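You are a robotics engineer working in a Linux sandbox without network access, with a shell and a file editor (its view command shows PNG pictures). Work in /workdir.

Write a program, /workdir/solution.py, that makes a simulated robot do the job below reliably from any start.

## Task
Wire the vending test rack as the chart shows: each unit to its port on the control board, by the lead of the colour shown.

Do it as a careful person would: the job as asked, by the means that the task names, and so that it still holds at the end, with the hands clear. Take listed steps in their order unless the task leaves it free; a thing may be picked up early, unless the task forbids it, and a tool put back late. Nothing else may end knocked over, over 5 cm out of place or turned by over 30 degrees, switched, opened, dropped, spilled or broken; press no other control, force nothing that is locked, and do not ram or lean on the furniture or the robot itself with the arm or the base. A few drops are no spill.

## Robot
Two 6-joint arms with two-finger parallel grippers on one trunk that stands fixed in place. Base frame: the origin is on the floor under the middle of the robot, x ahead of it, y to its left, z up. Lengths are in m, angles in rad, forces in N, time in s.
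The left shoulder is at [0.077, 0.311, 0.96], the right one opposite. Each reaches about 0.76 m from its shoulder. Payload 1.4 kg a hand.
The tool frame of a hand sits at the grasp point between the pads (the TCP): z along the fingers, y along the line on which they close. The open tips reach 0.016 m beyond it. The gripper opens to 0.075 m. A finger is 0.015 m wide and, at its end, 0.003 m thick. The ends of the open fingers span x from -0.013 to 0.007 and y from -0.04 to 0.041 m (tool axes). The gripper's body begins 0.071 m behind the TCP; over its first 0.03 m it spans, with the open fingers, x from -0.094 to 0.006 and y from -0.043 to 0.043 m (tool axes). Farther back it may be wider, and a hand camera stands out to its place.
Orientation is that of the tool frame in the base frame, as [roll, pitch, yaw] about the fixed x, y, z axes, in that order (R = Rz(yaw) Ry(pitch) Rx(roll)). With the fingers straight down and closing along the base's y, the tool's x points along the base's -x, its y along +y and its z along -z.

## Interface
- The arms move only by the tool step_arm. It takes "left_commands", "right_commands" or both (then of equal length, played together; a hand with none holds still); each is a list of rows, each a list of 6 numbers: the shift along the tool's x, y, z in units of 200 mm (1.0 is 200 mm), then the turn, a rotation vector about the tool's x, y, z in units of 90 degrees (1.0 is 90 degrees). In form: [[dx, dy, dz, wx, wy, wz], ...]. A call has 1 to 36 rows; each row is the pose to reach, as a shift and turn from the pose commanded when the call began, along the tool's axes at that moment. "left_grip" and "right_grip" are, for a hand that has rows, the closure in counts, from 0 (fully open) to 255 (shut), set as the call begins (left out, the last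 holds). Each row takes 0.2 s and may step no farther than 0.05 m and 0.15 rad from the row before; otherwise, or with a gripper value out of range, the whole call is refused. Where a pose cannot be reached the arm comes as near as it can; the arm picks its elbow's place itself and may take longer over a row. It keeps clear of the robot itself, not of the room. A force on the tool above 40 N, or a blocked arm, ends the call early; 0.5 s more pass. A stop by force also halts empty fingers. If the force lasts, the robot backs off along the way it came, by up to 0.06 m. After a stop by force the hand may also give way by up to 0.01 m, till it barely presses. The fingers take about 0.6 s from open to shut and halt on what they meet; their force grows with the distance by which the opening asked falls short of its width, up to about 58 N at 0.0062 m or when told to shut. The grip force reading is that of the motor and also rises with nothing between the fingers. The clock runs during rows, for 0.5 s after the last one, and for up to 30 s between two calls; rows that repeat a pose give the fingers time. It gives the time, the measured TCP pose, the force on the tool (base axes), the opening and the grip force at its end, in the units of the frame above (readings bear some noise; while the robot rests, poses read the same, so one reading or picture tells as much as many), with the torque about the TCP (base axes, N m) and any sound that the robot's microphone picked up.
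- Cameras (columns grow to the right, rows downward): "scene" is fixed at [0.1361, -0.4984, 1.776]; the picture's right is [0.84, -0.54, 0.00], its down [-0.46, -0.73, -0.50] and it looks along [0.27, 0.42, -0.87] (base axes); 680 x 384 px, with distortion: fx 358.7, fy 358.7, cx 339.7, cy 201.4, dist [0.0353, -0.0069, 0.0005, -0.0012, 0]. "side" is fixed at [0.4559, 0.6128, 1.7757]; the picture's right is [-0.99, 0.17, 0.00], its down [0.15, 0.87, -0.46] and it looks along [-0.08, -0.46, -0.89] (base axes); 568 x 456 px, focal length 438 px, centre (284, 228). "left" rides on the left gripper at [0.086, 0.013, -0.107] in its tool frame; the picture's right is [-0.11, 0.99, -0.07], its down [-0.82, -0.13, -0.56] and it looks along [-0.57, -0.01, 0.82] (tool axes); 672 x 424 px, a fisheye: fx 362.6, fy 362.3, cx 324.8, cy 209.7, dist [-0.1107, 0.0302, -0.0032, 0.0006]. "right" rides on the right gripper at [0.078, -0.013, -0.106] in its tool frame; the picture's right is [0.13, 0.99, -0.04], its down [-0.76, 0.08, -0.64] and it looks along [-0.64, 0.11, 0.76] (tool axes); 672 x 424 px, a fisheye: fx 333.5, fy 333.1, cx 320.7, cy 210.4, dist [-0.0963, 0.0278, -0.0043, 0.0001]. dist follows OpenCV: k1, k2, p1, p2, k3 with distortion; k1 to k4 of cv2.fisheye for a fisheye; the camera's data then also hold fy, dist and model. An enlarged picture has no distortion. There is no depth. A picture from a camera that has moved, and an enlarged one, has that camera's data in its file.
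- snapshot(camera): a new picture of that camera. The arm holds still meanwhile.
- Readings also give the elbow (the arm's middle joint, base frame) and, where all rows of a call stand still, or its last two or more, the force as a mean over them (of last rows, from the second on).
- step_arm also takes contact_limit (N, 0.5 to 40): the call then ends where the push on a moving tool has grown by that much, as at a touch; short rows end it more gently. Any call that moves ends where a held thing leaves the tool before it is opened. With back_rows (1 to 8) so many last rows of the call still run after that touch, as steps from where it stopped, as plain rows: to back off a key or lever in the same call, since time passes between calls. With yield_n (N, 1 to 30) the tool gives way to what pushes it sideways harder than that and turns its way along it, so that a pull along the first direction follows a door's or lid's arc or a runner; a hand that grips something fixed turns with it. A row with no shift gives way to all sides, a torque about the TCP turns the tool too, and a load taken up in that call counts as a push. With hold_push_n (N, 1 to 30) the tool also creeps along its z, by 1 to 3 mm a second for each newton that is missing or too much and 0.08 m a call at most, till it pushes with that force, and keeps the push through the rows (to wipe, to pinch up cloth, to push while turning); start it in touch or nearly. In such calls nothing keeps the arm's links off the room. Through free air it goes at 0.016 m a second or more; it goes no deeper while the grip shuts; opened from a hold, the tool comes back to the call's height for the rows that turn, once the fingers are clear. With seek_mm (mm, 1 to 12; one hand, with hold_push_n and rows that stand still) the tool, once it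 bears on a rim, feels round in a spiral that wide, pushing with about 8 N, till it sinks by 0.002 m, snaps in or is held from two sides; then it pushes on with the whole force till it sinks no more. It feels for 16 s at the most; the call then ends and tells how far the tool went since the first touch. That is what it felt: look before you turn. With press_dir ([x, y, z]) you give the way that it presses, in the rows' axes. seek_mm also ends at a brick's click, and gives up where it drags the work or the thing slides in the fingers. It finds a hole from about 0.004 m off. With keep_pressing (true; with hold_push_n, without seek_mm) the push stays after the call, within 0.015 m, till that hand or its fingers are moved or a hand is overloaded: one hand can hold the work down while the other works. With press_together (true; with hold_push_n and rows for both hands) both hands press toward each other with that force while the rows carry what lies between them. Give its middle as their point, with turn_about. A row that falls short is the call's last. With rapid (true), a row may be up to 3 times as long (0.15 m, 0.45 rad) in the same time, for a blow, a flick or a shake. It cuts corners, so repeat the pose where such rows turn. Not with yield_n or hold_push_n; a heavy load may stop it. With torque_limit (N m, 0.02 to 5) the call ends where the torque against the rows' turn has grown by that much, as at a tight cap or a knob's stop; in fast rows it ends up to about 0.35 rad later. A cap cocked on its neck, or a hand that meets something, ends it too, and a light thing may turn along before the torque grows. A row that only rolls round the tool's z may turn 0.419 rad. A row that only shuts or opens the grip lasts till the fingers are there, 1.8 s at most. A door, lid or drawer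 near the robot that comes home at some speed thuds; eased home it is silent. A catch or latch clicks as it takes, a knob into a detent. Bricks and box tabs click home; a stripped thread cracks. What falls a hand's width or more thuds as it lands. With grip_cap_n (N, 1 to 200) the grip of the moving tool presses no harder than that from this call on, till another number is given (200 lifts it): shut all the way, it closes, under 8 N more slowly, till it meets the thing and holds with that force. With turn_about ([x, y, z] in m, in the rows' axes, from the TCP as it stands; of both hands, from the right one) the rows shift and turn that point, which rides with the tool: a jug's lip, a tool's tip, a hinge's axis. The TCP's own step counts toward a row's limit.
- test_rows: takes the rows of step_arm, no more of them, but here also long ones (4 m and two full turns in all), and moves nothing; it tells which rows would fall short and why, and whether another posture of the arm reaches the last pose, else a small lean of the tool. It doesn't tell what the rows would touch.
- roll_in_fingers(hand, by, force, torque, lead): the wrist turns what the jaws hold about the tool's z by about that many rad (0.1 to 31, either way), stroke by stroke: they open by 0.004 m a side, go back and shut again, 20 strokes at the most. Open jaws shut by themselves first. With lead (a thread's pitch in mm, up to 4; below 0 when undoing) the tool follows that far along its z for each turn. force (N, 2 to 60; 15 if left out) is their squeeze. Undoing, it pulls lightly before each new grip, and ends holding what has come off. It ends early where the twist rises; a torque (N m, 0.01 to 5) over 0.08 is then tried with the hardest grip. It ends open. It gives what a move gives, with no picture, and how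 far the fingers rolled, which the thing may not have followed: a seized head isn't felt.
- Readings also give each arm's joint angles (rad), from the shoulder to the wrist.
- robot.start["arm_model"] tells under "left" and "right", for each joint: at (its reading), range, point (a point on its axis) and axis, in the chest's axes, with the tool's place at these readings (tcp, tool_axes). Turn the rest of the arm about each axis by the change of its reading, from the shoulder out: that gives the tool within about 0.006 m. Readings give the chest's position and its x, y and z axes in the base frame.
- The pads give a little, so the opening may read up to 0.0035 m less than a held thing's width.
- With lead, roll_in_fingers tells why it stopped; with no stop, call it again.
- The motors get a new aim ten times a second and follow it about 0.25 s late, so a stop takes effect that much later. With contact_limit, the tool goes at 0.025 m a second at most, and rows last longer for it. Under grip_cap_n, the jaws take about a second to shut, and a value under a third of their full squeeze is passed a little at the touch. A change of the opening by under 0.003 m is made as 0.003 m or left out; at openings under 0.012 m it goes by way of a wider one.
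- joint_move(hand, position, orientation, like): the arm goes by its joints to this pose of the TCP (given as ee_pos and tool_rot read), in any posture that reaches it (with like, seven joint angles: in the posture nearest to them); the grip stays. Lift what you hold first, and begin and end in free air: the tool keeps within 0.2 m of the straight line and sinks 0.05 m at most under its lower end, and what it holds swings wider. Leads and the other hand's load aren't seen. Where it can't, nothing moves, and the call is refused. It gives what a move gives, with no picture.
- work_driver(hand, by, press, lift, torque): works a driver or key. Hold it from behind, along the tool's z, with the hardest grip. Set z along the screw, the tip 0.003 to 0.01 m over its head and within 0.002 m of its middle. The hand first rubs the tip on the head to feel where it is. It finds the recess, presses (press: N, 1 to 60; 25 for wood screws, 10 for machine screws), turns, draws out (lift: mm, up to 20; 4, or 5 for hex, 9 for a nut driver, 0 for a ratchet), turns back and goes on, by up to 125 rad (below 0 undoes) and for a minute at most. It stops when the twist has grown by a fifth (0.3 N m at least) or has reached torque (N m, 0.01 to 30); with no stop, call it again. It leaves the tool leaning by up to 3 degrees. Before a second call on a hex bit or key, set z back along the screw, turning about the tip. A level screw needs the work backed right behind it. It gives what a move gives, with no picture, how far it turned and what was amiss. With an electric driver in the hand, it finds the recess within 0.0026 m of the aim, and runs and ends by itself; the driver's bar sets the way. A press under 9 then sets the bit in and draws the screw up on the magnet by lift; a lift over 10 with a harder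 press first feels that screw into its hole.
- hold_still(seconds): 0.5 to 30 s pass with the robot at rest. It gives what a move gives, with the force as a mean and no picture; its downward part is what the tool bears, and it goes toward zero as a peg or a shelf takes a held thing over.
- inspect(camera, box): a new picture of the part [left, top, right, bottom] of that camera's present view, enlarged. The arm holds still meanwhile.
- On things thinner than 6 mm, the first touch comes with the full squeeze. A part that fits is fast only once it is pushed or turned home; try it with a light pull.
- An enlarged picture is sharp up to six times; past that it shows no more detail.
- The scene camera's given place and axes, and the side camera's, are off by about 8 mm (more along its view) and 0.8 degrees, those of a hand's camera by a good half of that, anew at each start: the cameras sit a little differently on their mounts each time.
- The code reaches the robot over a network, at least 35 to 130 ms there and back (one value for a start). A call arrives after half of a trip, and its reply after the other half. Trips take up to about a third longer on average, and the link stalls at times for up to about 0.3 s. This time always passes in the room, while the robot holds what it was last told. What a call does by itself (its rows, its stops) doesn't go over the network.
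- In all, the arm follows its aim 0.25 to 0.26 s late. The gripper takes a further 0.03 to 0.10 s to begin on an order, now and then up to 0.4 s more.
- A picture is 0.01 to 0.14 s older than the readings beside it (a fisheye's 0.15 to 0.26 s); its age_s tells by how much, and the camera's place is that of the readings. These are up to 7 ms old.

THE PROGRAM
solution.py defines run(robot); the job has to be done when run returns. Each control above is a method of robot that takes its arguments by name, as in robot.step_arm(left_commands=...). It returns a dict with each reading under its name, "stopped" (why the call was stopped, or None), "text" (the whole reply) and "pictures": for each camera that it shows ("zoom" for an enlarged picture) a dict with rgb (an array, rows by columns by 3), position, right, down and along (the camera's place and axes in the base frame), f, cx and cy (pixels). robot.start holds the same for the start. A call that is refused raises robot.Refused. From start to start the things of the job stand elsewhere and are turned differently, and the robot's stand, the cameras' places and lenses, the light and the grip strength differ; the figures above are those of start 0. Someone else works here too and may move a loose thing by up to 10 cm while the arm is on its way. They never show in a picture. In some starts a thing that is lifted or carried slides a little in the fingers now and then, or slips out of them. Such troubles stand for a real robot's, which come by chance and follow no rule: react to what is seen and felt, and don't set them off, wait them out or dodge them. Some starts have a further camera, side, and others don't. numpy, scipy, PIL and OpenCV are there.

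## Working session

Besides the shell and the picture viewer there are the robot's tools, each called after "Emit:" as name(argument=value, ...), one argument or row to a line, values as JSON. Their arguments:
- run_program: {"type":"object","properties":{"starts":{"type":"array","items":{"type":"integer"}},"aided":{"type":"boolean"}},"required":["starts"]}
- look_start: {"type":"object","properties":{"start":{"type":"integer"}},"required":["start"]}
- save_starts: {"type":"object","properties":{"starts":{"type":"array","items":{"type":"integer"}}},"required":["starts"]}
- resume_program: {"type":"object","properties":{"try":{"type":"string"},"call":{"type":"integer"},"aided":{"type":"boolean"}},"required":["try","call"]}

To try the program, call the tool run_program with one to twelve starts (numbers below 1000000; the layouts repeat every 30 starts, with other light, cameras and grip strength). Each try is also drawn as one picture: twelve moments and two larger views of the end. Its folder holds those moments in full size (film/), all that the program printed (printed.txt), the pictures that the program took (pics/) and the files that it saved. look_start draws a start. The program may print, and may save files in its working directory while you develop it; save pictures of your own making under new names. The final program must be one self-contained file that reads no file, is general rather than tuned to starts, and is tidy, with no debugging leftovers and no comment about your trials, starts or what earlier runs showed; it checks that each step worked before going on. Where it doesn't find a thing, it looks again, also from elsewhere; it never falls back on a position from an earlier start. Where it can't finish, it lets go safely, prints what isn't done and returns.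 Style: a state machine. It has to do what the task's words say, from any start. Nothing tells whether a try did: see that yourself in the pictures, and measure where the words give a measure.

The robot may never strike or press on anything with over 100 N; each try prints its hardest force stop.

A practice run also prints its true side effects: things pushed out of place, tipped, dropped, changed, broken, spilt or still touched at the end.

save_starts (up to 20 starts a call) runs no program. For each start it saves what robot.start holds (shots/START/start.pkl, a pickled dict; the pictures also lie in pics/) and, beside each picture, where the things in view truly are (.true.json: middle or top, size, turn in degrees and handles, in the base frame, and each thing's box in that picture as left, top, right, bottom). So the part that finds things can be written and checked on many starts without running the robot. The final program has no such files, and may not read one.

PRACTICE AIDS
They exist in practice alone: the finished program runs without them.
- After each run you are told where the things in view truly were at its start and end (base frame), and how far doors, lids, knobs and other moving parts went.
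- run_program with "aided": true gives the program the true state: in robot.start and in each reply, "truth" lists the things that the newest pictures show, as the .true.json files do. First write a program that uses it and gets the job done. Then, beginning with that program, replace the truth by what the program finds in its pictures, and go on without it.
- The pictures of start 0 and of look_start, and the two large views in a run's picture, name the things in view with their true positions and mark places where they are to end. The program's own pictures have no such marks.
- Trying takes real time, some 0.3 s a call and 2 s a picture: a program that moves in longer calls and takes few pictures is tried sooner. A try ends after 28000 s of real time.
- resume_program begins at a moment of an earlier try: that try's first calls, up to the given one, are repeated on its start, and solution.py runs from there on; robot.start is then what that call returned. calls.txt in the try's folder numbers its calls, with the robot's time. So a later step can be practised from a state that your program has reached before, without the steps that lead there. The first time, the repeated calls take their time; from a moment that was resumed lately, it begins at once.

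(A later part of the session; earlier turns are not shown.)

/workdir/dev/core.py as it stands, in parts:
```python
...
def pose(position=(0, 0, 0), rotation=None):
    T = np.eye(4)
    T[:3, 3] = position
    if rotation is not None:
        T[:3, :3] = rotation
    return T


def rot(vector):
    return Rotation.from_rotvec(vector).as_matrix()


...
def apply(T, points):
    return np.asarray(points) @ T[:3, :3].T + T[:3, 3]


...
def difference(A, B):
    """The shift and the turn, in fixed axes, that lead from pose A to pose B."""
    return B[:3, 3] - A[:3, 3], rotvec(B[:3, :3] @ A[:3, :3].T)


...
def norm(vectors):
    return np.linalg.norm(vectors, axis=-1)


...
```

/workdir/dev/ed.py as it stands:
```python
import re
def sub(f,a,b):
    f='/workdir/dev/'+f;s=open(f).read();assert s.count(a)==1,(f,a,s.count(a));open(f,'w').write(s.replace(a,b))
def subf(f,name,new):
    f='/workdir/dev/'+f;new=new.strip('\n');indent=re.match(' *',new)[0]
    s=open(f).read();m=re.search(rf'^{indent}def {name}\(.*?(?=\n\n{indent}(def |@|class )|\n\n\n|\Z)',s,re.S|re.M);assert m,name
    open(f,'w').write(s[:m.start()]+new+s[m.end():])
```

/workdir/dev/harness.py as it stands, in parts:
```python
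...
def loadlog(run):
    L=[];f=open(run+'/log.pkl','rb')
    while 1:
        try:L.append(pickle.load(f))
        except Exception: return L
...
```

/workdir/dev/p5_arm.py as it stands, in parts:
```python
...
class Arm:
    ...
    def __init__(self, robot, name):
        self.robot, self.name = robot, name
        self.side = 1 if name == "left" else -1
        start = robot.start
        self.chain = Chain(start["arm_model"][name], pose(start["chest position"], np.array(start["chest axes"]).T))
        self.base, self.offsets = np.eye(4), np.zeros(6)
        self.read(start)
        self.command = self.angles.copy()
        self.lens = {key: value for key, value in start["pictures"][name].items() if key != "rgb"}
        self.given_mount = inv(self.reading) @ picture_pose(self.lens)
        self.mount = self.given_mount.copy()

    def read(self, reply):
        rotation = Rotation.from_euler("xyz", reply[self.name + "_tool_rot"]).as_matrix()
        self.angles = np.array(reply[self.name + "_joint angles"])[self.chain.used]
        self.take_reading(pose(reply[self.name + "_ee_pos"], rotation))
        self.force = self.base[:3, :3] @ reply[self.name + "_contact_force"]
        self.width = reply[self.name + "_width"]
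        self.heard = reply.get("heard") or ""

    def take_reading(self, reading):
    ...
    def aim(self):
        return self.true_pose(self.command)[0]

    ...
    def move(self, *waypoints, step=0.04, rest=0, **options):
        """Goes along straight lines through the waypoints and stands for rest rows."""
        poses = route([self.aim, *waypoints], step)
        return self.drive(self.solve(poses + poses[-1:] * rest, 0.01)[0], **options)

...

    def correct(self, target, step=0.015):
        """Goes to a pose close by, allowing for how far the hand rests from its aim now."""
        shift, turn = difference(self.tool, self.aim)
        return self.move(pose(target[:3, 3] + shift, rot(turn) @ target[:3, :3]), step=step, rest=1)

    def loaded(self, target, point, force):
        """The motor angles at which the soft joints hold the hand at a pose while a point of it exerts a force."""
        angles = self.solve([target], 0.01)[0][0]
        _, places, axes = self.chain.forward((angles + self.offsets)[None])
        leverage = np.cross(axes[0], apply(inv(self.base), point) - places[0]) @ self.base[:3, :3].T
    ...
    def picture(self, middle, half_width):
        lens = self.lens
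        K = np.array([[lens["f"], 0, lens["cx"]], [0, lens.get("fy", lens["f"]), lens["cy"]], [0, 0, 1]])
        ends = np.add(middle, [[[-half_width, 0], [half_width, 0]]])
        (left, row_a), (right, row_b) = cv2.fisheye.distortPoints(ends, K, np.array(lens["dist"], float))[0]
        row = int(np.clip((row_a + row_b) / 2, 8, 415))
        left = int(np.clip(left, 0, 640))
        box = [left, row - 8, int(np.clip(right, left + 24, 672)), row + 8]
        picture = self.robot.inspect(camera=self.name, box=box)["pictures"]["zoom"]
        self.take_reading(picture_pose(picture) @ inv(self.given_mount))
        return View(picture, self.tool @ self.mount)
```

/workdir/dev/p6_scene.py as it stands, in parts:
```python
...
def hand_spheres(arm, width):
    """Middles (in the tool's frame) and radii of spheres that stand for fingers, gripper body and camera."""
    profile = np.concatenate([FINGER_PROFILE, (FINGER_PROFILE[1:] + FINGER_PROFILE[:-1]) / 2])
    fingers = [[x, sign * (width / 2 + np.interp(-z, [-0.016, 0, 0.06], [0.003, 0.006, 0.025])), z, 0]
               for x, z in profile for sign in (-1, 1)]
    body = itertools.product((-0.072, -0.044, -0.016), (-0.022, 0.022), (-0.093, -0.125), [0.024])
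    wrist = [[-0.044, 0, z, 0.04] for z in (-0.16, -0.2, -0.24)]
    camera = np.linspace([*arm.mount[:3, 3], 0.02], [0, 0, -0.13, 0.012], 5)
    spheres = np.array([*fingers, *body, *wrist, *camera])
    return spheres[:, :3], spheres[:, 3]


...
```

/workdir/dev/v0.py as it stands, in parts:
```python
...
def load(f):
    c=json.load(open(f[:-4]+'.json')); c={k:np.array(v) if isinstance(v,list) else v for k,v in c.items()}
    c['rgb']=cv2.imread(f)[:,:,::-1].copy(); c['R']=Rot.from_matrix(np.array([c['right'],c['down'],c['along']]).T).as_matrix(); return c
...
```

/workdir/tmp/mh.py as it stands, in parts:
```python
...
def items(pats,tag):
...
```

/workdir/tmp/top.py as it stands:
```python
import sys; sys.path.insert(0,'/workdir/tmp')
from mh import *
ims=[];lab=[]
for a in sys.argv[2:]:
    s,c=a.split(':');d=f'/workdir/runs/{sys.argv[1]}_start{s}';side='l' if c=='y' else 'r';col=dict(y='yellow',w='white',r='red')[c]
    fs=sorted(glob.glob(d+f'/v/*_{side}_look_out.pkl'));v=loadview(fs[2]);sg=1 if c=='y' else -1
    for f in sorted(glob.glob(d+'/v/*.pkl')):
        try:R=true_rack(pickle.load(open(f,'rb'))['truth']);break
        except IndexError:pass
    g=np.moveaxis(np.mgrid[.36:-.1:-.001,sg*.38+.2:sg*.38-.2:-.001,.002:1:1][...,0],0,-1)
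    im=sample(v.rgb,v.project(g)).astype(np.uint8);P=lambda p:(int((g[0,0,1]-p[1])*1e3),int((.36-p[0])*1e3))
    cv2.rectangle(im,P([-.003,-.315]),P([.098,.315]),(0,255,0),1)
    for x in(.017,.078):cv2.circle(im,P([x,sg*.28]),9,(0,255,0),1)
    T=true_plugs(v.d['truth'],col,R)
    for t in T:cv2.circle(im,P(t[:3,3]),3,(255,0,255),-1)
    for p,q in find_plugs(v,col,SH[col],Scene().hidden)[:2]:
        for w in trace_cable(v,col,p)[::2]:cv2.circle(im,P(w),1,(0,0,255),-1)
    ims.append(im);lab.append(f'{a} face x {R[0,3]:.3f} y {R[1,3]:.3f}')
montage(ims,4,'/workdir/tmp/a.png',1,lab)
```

View /workdir/start0/pics/000_scene.png

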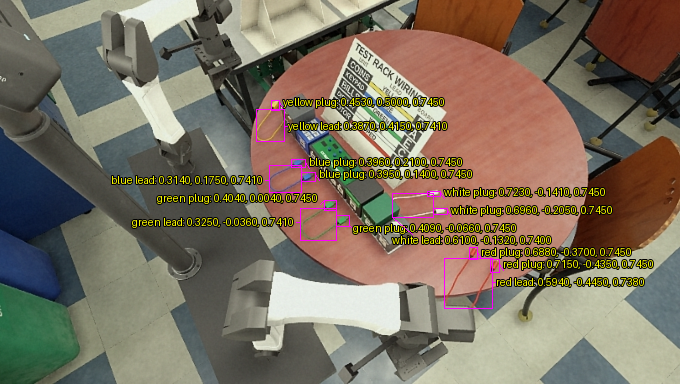

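```bash
cd /workdir && python tmp/top.py 023 0:w 11:w 1:w 8:w 6:w 3:w 8:y 9:y 29:y 19:r 1:r 19:w && cat dev/harness.py && ls runs
```

```text
import sys,pickle,time,os,json,numpy as np,cv2
sys.path.insert(0,'/workdir/dev')
import core
np.set_printoptions(precision=4,suppress=True,linewidth=170)
class Proxy:
    def __init__(s,robot,n=0):
        s.r=robot;s.clock=0;s.start=robot.start;s.Refused=robot.Refused;s.n=n;s.truth=robot.start.get('truth');s.log=open('log.pkl','wb');s.last=None;s.rack=([t for t in s.truth or [] if 'rack' in t['name']]+[None])[0]
    def __getattr__(s,name):
        def f(**k):
            t=time.time();o=getattr(s.r,name)(**k);s.n+=1;s.last=o;s.clock=o.get('clock',s.clock)
            if o.get('truth'):
                s.truth=o['truth']
                for u in s.truth:
                    if 'rack' in u['name']: s.rack=u
            pickle.dump((s.n,name,k,{a:b for a,b in o.items() if a!='pictures'},time.time()-t),s.log);s.log.flush()
            return o
        return f
_look=core.Arm.picture
def look(self,*a,**k):
    v=_look(self,*a,**k);os.makedirs('v',exist_ok=True)
    fr=sys._getframe(1)
    while fr.f_code.co_name in('look','close_up'):fr=fr.f_back
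    tag=fr.f_code.co_name
    v.tag=f'{self.robot.n:04d}_{self.name[0]}_{tag}'
    pickle.dump(dict(png=cv2.imencode('.png',v.rgb.astype(np.uint8))[1],f=v.f,c=v.centre,camera=v.camera,tool=self.tool,reading=self.reading,mount=self.mount,width=self.width,base=self.base,angles=self.angles,truth=self.robot.last.get('truth')),open(f'v/{v.tag}.pkl','wb'))
    return v
core.Arm.picture=look
def loadview(f):
    d=pickle.load(open(f,'rb'));v=core.View(dict(rgb=cv2.imdecode(d['png'],1),f=d['f'],cx=d['c'][0],cy=d['c'][1]),d['camera']);v.d=d;v.tag=f;return v
def loadlog(run):
    L=[];f=open(run+'/log.pkl','rb')
    while 1:
        try:L.append(pickle.load(f))
        except Exception: return L
def montage(ims,cols,out,sc=1,labels=None):
    ims=[cv2.resize(np.clip(i,0,255).astype(np.uint8),None,fx=sc,fy=sc,interpolation=cv2.INTER_AREA if sc<1 else cv2.INTER_CUBIC) for i in ims]
    H=max(i.shape[0] for i in ims);W=max(i.shape[1] for i in ims);M=np.zeros((H*((len(ims)+cols-1)//cols),W*cols,3),np.uint8)
    for k,i in enumerate(ims):
        if i.ndim==2:i=np.dstack([i]*3)
        if labels:
            cv2.putText(i,str(labels[k]),(3,14),0,.5,(0,0,0),3);cv2.putText(i,str(labels[k]),(3,14),0,.5,(0,255,255),1)
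        M[k//cols*H:k//cols*H+i.shape[0],k%cols*W:k%cols*W+i.shape[1]]=i
    cv2.imwrite(out,M[:,:,::-1])
def show(T): return f"{np.round(T[:3,3]*1000,1)} rpy{np.round(np.degrees(core.Rotation.from_matrix(T[:3,:3]).as_euler('xyz')),1)}"
def crop(v,P,shape,size=330,half=.03,col=(0,255,0),others=()):
    c=v.project(P[:3,3]);k=size/(2*half*v.scale(P[:3,3]))
    M=np.array([[-k,0,size/2+k*c[0]],[0,-k,size/2+k*c[1]]])
    im=np.clip(cv2.warpAffine(v.rgb,M,(size,size),flags=cv2.INTER_CUBIC),0,255).astype(np.uint8)
    for T,cl in [(P,col)]+list(others):
        for p in core.plug_outline(v,shape,T)[1]:
            q=M@np.r_[p,1];cv2.circle(im,(int(q[0]*16),int(q[1]*16)),12,cl,-1,cv2.LINE_AA,4)
    return im

def save_arms(arms,*extra,name='arms.pkl'):
    robot=arms[0].robot
    for a in arms: a.robot=None
    pickle.dump((arms,robot.n,extra),open(name,'wb'));print('saved at call',robot.n)
    for a in arms: a.robot=robot
def load_arms(robot,run,name='arms.pkl'):
    arms,n,extra=pickle.load(open(f'/workdir/runs/{run}/{name}','rb'));robot=Proxy(robot,n)
    for a in arms: a.robot=robot
    return (robot,arms)+tuple(extra)
003_start5
004_start5
005_start5
006_start0
007_start0
007_start1
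007_start2
008_start2
008_start3
008_start4
009_start0
009_start1
009_start11
009_start12
009_start14
009_start15
009_start2
009_start22
009_start4
009_start6
009_start8
009_start9
010_start3
010_start5
011_start5
012_start5
013_start5
014_start11
014_start31
014_start6
014_start8
015_start8
016_start8
017_start8
018_start6
019_start8
020_start6
021_start6
022_start17
022_start2
022_start4
022_start7
023_start0
023_start1
023_start11
023_start12
023_start19
023_start2
023_start29
023_start3
023_start5
023_start6
023_start8
023_start9
024_start8
```

View /workdir/tmp/a.png

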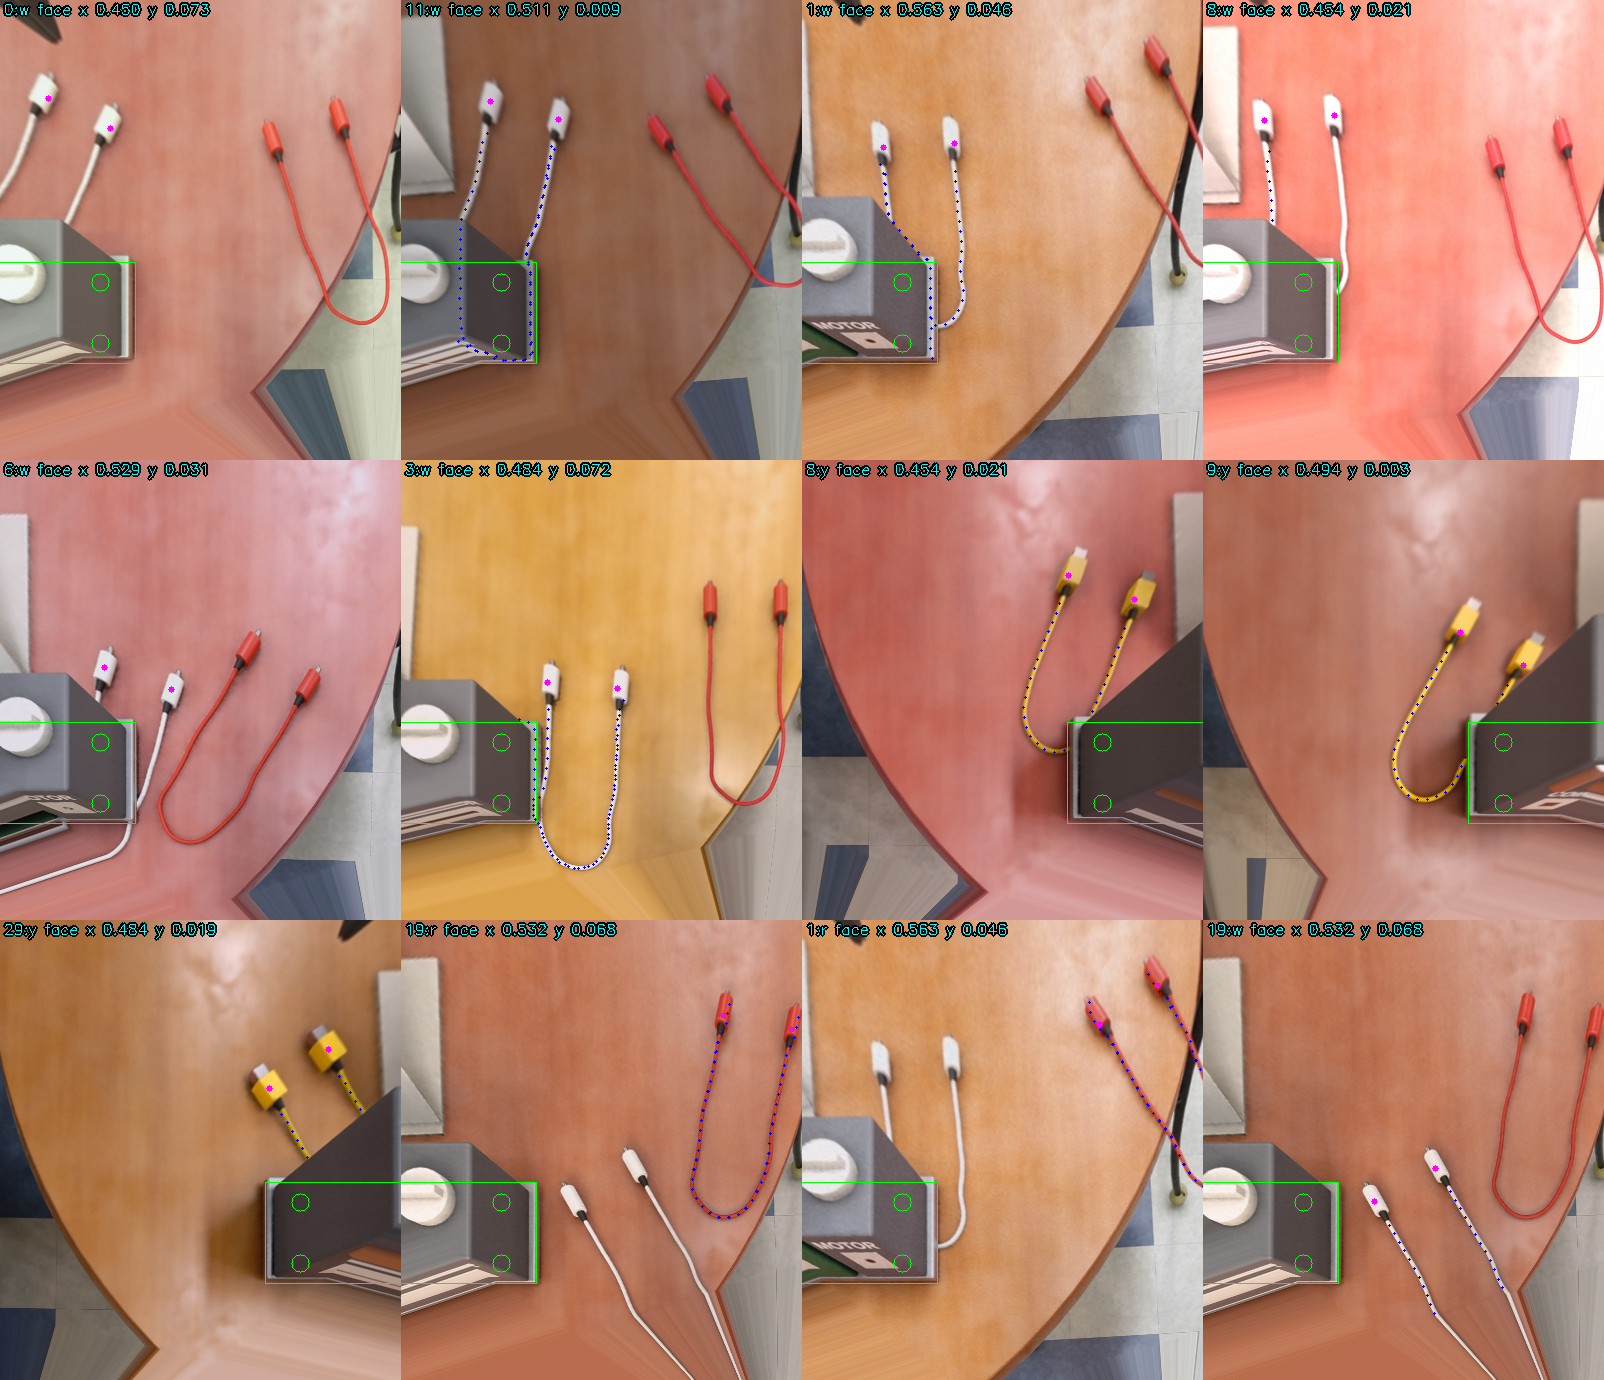

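```bash
cd /workdir && ls runs/023_start8/v | head -40; cat tmp/vm.py; ls dev; sed -n 1,60p dev/exp6.py
```

```text
0003_l_calibrate.pkl
0005_l_calibrate.pkl
0007_l_calibrate.pkl
0009_l_calibrate.pkl
0011_l_calibrate.pkl
0014_r_calibrate.pkl
0016_r_calibrate.pkl
0018_r_calibrate.pkl
0020_r_calibrate.pkl
0022_r_calibrate.pkl
0024_r_study_chart.pkl
0026_r_look_out.pkl
0028_r_look_out.pkl
0030_r_look_out.pkl
0033_l_look_out.pkl
0035_l_look_out.pkl
0037_l_look_out.pkl
0039_l_look_out.pkl
0041_l_confirm.pkl
0043_l_confirm.pkl
0049_l_sight_rack.pkl
0050_l_measure_hold.pkl
0052_l_measure_hold.pkl
0054_l_sight_rack.pkl
0056_l_sight_rack.pkl
0060_l_sight_rack.pkl
0070_l_sight_rack.pkl
0071_l_in_socket.pkl
0073_l_look_out.pkl
0075_l_confirm.pkl
0077_l_confirm.pkl
0082_l_sight_rack.pkl
0083_l_measure_hold.pkl
0085_l_measure_hold.pkl
0087_l_sight_rack.pkl
0089_l_sight_rack.pkl
0093_l_sight_rack.pkl
0103_l_sight_rack.pkl
0104_l_in_socket.pkl
0107_r_look_out.pkl
import sys; sys.path.insert(0,'/workdir/dev')
from harness import *
fs=sys.argv[3:]
montage([loadview(f).rgb[::-1,::-1] for f in fs],int(sys.argv[1]),'/workdir/tmp/a.png',float(sys.argv[2]),[f.split('start')[-1].split('/')[0]+' '+os.path.basename(f)[:-4] for f in fs])
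__pycache__
build.sh
core.py
dbg.py
ed.py
exp.py
exp2.py
exp3.py
exp4.py
exp5.py
exp6.py
exp7.py
harness.py
lib0.py
p1_geom.py
p2_rack.py
p3_chart.py
p4_plug.py
p5_arm.py
p6_scene.py
p7_hand.py
p8_job.py
surv.py
v0.py
from exp5 import *
def run(robot):
    sys.stdout=open('out.txt','w',1)
    robot,arms=load_arms(robot,'018_start6');a=arms[1];robot.rack=dict(centre=0)
    T=pose([.044,-.279,.098],tool_axes(0,15*DEG))
    a.move(T,step=.01,rest=1,width=.05)
    a.move(a.aim,rest=3,width=0);print(show(a.tool),a.force,a.width)
    lift(a,robot,[.044,-.279,.09],(20,28,31,33,35,37,39,41,43,45))
```

```bash
cd /workdir && python tmp/vm.py 2 1.2 runs/023_start8/v/0011_l_calibrate.pkl runs/023_start8/v/0022_r_calibrate.pkl runs/023_start8/v/0003_l_calibrate.pkl runs/023_start8/v/0024_r_study_chart.pkl; cat dev/exp5.py; python - <<'E'
import json,glob
f=sorted(glob.glob('/workdir/shots/8/pics/*scene*.true.json'))[0]
for t in json.load(open(f)) if isinstance(json.load(open(f)),list) else json.load(open(f)).get('things',[]): 
    if 'plug' not in t['name']: print(t)
E
```

```text
from exp3 import *
def lift(a,robot,point,forces=(4,8,11,14,16,18,20,22,24,26,28,30)):
    T0=a.tool
    for F in forces:
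        q=a.solve([T0])[0][0];q=q+a.leverage(q,point)[:,2]*F/STIFFNESS
        if not a.chain.solve(a.chain.forward(q[None])[0],0,q)[1][0]: print('limit',q);break
        n=int(abs(q-a.command).max()/.04)+1
        s=a.drive([a.command+(q-a.command)*(k+1)/n for k in range(n)]+[q]);v=a.look([0,-.25,.03],1);r=track_rack(v)
        print(F,s,show(a.tool),np.round(a.force,1),robot.rack['centre'],robot.last.get('heard'),a.width,r is not None and (show(r),apply(r,[0,-.28,0])),round(norm(difference(a.tool,a.aim)[0]),3))
        if s or a.tool[2,3]>T0[2,3]+.035:break
    a.move(T0,step=.015,rest=1)
def run(robot):
    sys.stdout=open('out.txt','w',1)
    robot,arms=load_arms(robot,'018_start6');a=arms[1];robot.rack=dict(centre=0)
    T=pose([.044,-.279,.100],tool_axes(0,15*DEG))
    a.move(T,step=.01,rest=1,width=.05);print(show(a.tool),a.force);a.look([0.04,-.279,.09],.5)
    a.move(a.aim,rest=3,width=0);print(show(a.tool),a.force,a.width);a.look([0.04,-.279,.09],.5)
    if a.width>.01: lift(a,robot,[.044,-.279,.09])
    a.move(a.aim,rest=2,width=OPEN)
    a.move(shifted(T,[0,0,.04]))
    T=pose([.045,-.2075,.108],tool_axes(0,15*DEG))
    a.move(shifted(T,[0,0,.03]),rest=1);settle(a,shifted(T,[0,0,.024]),2);print(show(a.tool));a.look([0.04,-.2,.1],.5)
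    a.move(shifted(a.aim,[0,0,-.028]),step=.007,rest=1);print(show(a.tool),a.force);a.look([0.04,-.2,.1],.5)
    a.move(a.aim,rest=3,width=0);print(show(a.tool),a.force,a.width);save_arms(arms,name='arms2.pkl')
    if a.width>.05: lift(a,robot,[.045,-.206,.1])
{'name': 'yellow lead', 'centre': [0.596, 0.333, 0.745], 'corners': [[0.658, 0.272, 0.749], [0.683, 0.338, 0.749], [0.549, 0.373, 0.744], [0.531, 0.335, 0.744]], 'top_z': 0.749}
{'name': 'blue lead', 'centre': [0.325, 0.113, 0.745], 'corners': [[0.293, 0.085, 0.744], [0.383, 0.077, 0.749], [0.385, 0.147, 0.749], [0.295, 0.142, 0.744]], 'top_z': 0.749, 'box': [266, 187, 297, 204]}
{'name': 'green lead', 'centre': [0.327, -0.118, 0.745], 'corners': [[0.291, -0.144, 0.744], [0.385, -0.154, 0.749], [0.387, -0.084, 0.749], [0.292, -0.091, 0.744]], 'top_z': 0.749, 'box': [294, 218, 330, 238]}
{'name': 'white lead', 'centre': [0.583, -0.266, 0.745], 'corners': [[0.515, -0.292, 0.744], [0.672, -0.296, 0.749], [0.668, -0.226, 0.749], [0.518, -0.251, 0.744]], 'top_z': 0.749, 'box': [386, 215, 427, 240]}
{'name': 'red lead', 'centre': [0.545, -0.519, 0.742], 'corners': [[0.48, -0.557, 0.733], [0.646, -0.529, 0.749], [0.628, -0.462, 0.749], [0.471, -0.514, 0.741]], 'top_z': 0.749, 'box': [417, 256, 470, 296]}
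{'name': 'vending test rack', 'centre': [0.504, 0.02, 0.805], 'size': [0.63, 0.1, 0.125], 'yaw': -91.0, 'tilt': 1, 'foot_top_z': [0.742, 0.868], 'box': [284, 131, 396, 246]}
```

View /workdir/tmp/a.png

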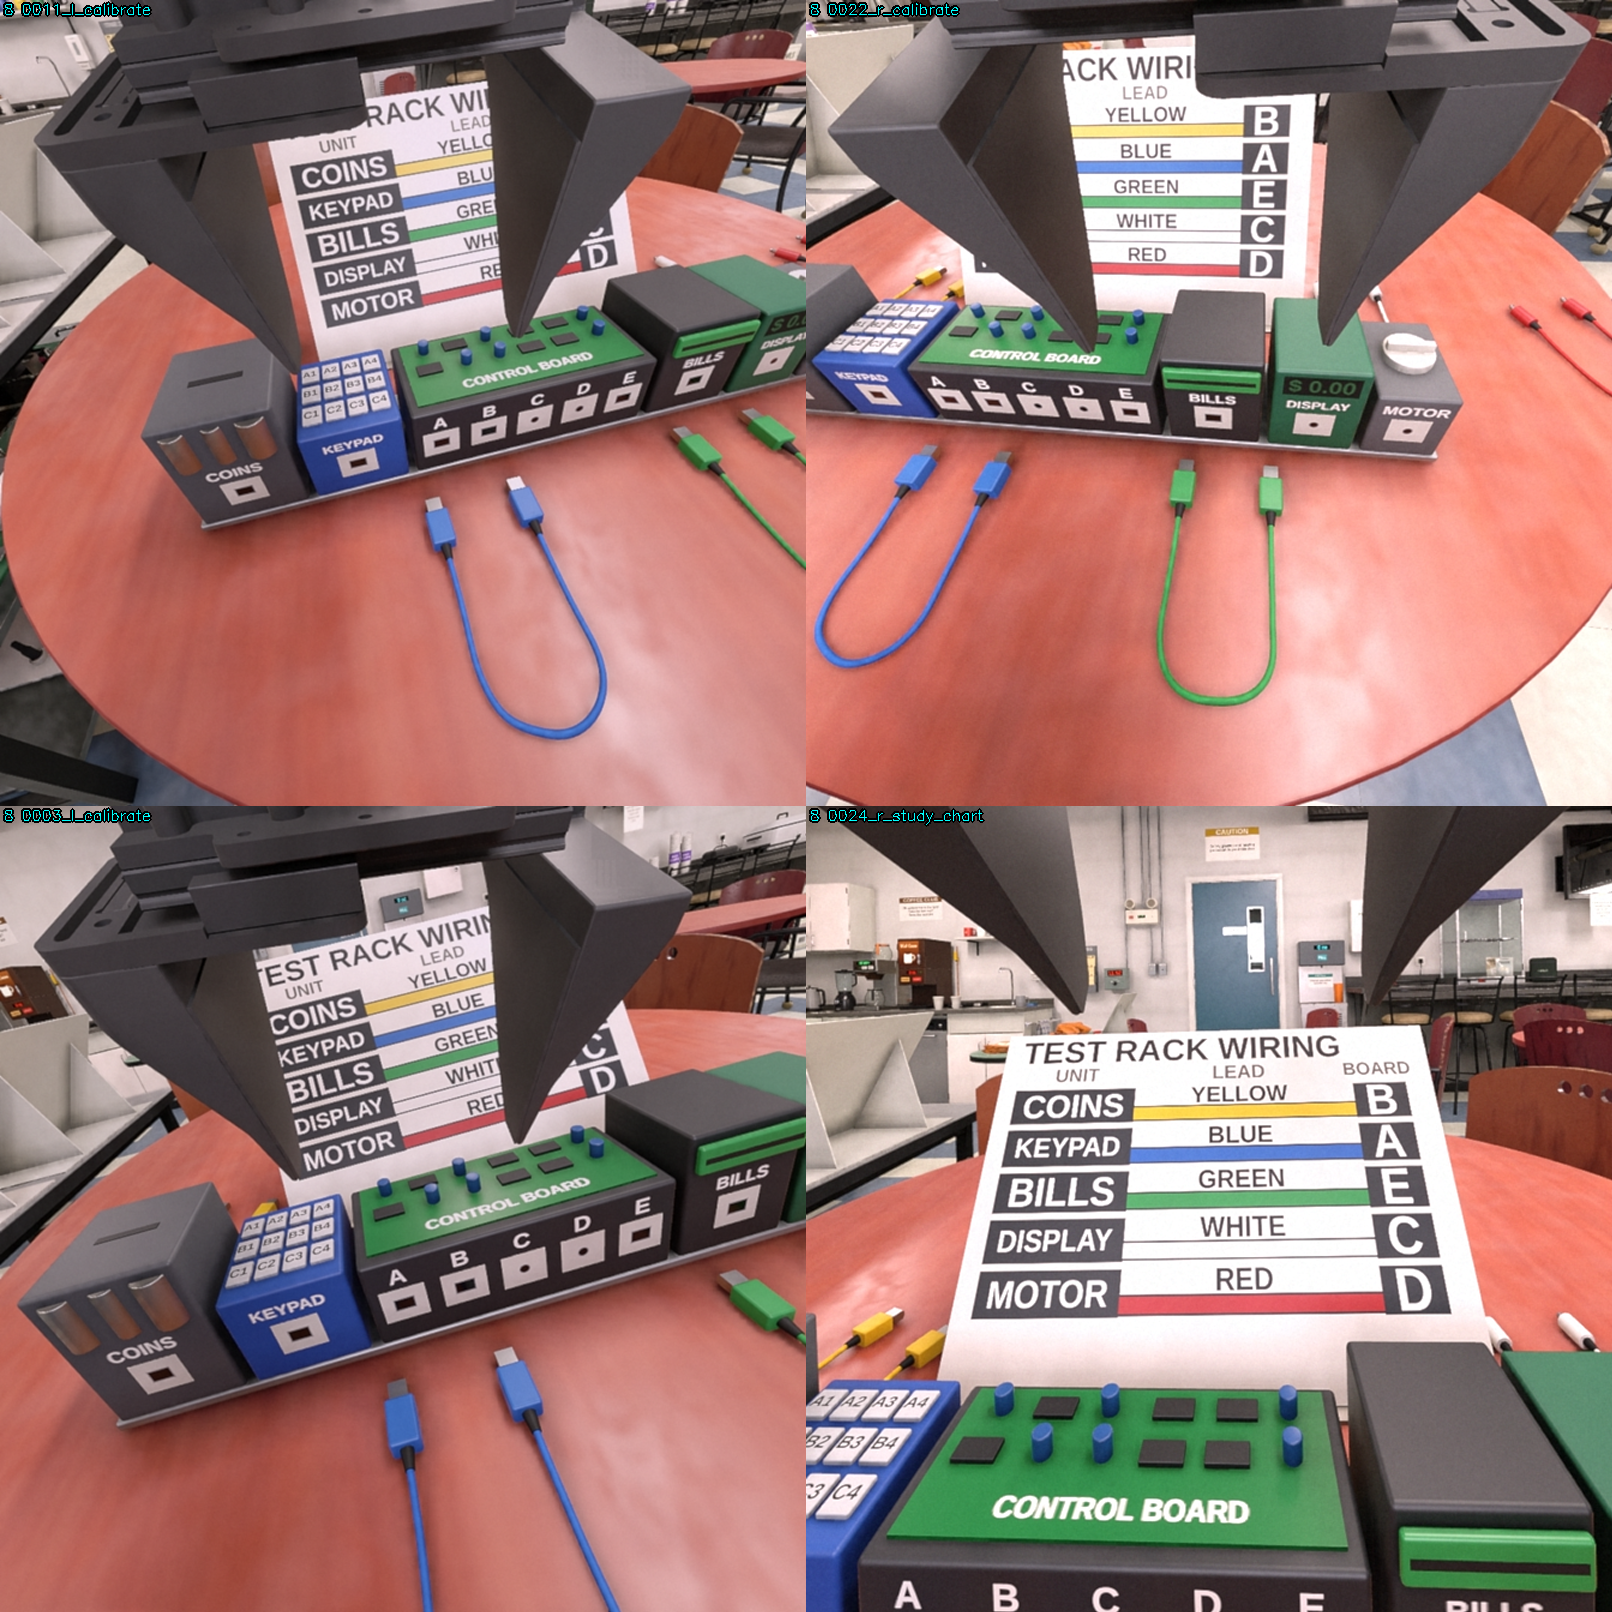

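```bash
cd /workdir && cat > tmp/e1.py <<'E'
import sys; sys.path.insert(0,'/workdir/dev')
from ed import *
sub('p6_scene.py','''    wrist = [[-0.044, 0, z, 0.04] for z in (-0.16, -0.2, -0.24)]
    camera = np.linspace([*arm.mount[:3, 3], 0.02], [0, 0, -0.13, 0.012], 5)
''','''    wrist = [[-0.044, 0, z, 0.04] for z in (-0.16, -0.2, -0.24)] + [[-0.135, 0, -0.17, 0.055]]
    camera = np.linspace([*apply(arm.mount, [0, 0, -0.02]), 0.024], [0, 0, -0.13, 0.012], 5)
''')
sub('p5_arm.py','''        self.base, self.offsets = np.eye(4), np.zeros(6)
''','''        self.base, self.offsets, self.snaps = np.eye(4), np.zeros(6), 0
''')
sub('p5_arm.py','''        self.heard = reply.get("heard") or ""
''','''        self.listen(reply)

    def listen(self, reply):
        self.snaps += "snap" in (reply.get("heard") or "")
''')
sub('p5_arm.py','''        picture = self.robot.inspect(camera=self.name, box=box)["pictures"]["zoom"]
''','''        reply = self.robot.inspect(camera=self.name, box=box)
        picture = reply["pictures"]["zoom"]
        self.listen(reply)
''')
subf('p5_arm.py','correct','''
    def correct(self, target, step=0.015):
        """Goes to a pose close by, allowing for how far friction leaves the hand from its aim.
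        Gives the distance that remains."""
        shift, turn = difference(self.tool, self.aim)
        share = 1 / max(1, norm(shift) / 0.01, norm(turn) / 0.04)
        self.move(pose(target[:3, 3] + share * shift, rot(share * turn) @ target[:3, :3]), step=step, rest=1)
        return norm((target - self.tool)[:3, 3])
''')
E
python tmp/e1.py; ls shots | wc -l; grep -h "heard" -o runs/023_start2/out.txt | wc -l; python - <<'E'
import sys; sys.path.insert(0,'/workdir/dev')
from harness import *
import collections,glob
C=collections.Counter()
for d in glob.glob('/workdir/runs/023_*'):
    for n,name,k,o,t in loadlog(d):
        if o.get('heard'):C[name,str(o['heard'])]+=1
        if o.get('stopped'):C[name,o['stopped'][:60]]+=1
for k,v in C.items():print(k,v)
E
cat dev/p3_chart.py | sed -n 1,30p; cat tmp/c1.py
```

```text
40
0
('step_arm', 'snap') 94
('step_arm', 'stopped in row 3 (left hand): the force on the tool passed i') 2
('step_arm', 'stopped in row 4 (right hand): the force on the tool passed ') 1
('step_arm', 'stopped in row 8 (right hand): the force on the tool passed ') 1
# ---------------------------------------------------------------------------------------------- chart and table

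UNITS = ("COINS", "KEYPAD", "BILLS", "DISPLAY", "MOTOR")
PORTS = ("A", "B", "C", "D", "E")
INKS = {"yellow": (1.0, 0.9, 0.3), "blue": (0.3, 0.48, 0.92), "green": (0.3, 0.68, 0.42), "white": (1.0, 1.0, 1.0),
        "red": (0.86, 0.3, 0.24)}
CHART_FACE = pose([-0.085, 0, 0], rot([0, 30 * DEG, 0]))
CHART_SHEET = np.array([[[0, -0.21, 0], [0.006, 0.21, 0.307]]])
CHART_ROWS = 0.229 - 0.038 * np.arange(5)
UNIT_BOXES = [((0.1348, z), (0.0583, 0.016)) for z in CHART_ROWS]
PORT_BOXES = [((-0.1578, z), (0.0248, 0.016)) for z in CHART_ROWS]
BARS = [((-0.028, z - 0.009), (0.08, 0.003)) for z in CHART_ROWS]
BOX_POINTS, BOX_OUTWARD = rims(UNIT_BOXES + PORT_BOXES)


def find_chart(view):
    """The pose of the chart's face, found by its dark boxes, or None."""
    pale = np.log(cv2.GaussianBlur(paleness(view), (0, 0), 2.0) + 8)
    places = np.mgrid[0.15:0.37:0.008, -0.2:0.25:0.008, 0:1].reshape(3, -1).T
    guesses = []
    for heading in np.arange(-24, 25, 3) * DEG:
        face = level([0, 0, 0], heading) @ CHART_FACE
        inner, outer = (view.project(apply(face, BOX_POINTS + side * BOX_OUTWARD)[1::3] + places[:, None])
                        for side in (-0.003, 0.003))
        scores = (np.clip(sample(pale, outer) - sample(pale, inner), -0.5, 0.5) * view.holds(outer)).sum(1)
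        guesses.append((scores.max(), shifted(face, places[np.argmax(scores)])))
    fits = [fit_rims(view, BOX_POINTS, -BOX_OUTWARD, guess, 0.006, 3 * DEG)
            for _, guess in sorted(guesses, key=lambda guess: -guess[0])[:4]]
    face, matched = max(fits, key=lambda fit: fit[1].sum())
    return face if matched.mean() > 0.6 else None
import sys,glob; sys.path.insert(0,'/workdir/dev')
from harness import *
from core import *
def job(run,n):
    fs=[f for f in sorted(glob.glob(f'/workdir/runs/{run}/st/*.pkl')) if int(f[-8:-4])<=n];return pickle.load(open(fs[-1],'rb'))[0]
if __name__=='__main__':
  run=sys.argv[1];L={l[0]:l for l in loadlog('/workdir/runs/'+run)}
  for n in map(int,sys.argv[2:]):
    J=job(run,n);h=J.hand;h.read(L[n][3]);T=h.tool
    m,r=hand_spheres(h,h.width);P=apply(T,m)
    print(n,show(T),'cam',np.round((T@h.mount)[:3,3],3),'view',np.round((T@h.mount)[:3,2],2),np.round(h.force,1),'lag',np.round((h.aim-T)[:3,3]*1e3))
    for nm,(f,b) in zip(('rack','chart'),J.scene.fixtures()):
        g=box_distance(P,f,b)-r;k=np.argmin(g);print('    ',nm,round(float(g[k]),4),m[k],r[k],end='')
    print()
  print('mount',h.mount[:3,3],'chart',show(J.scene.chart))
```

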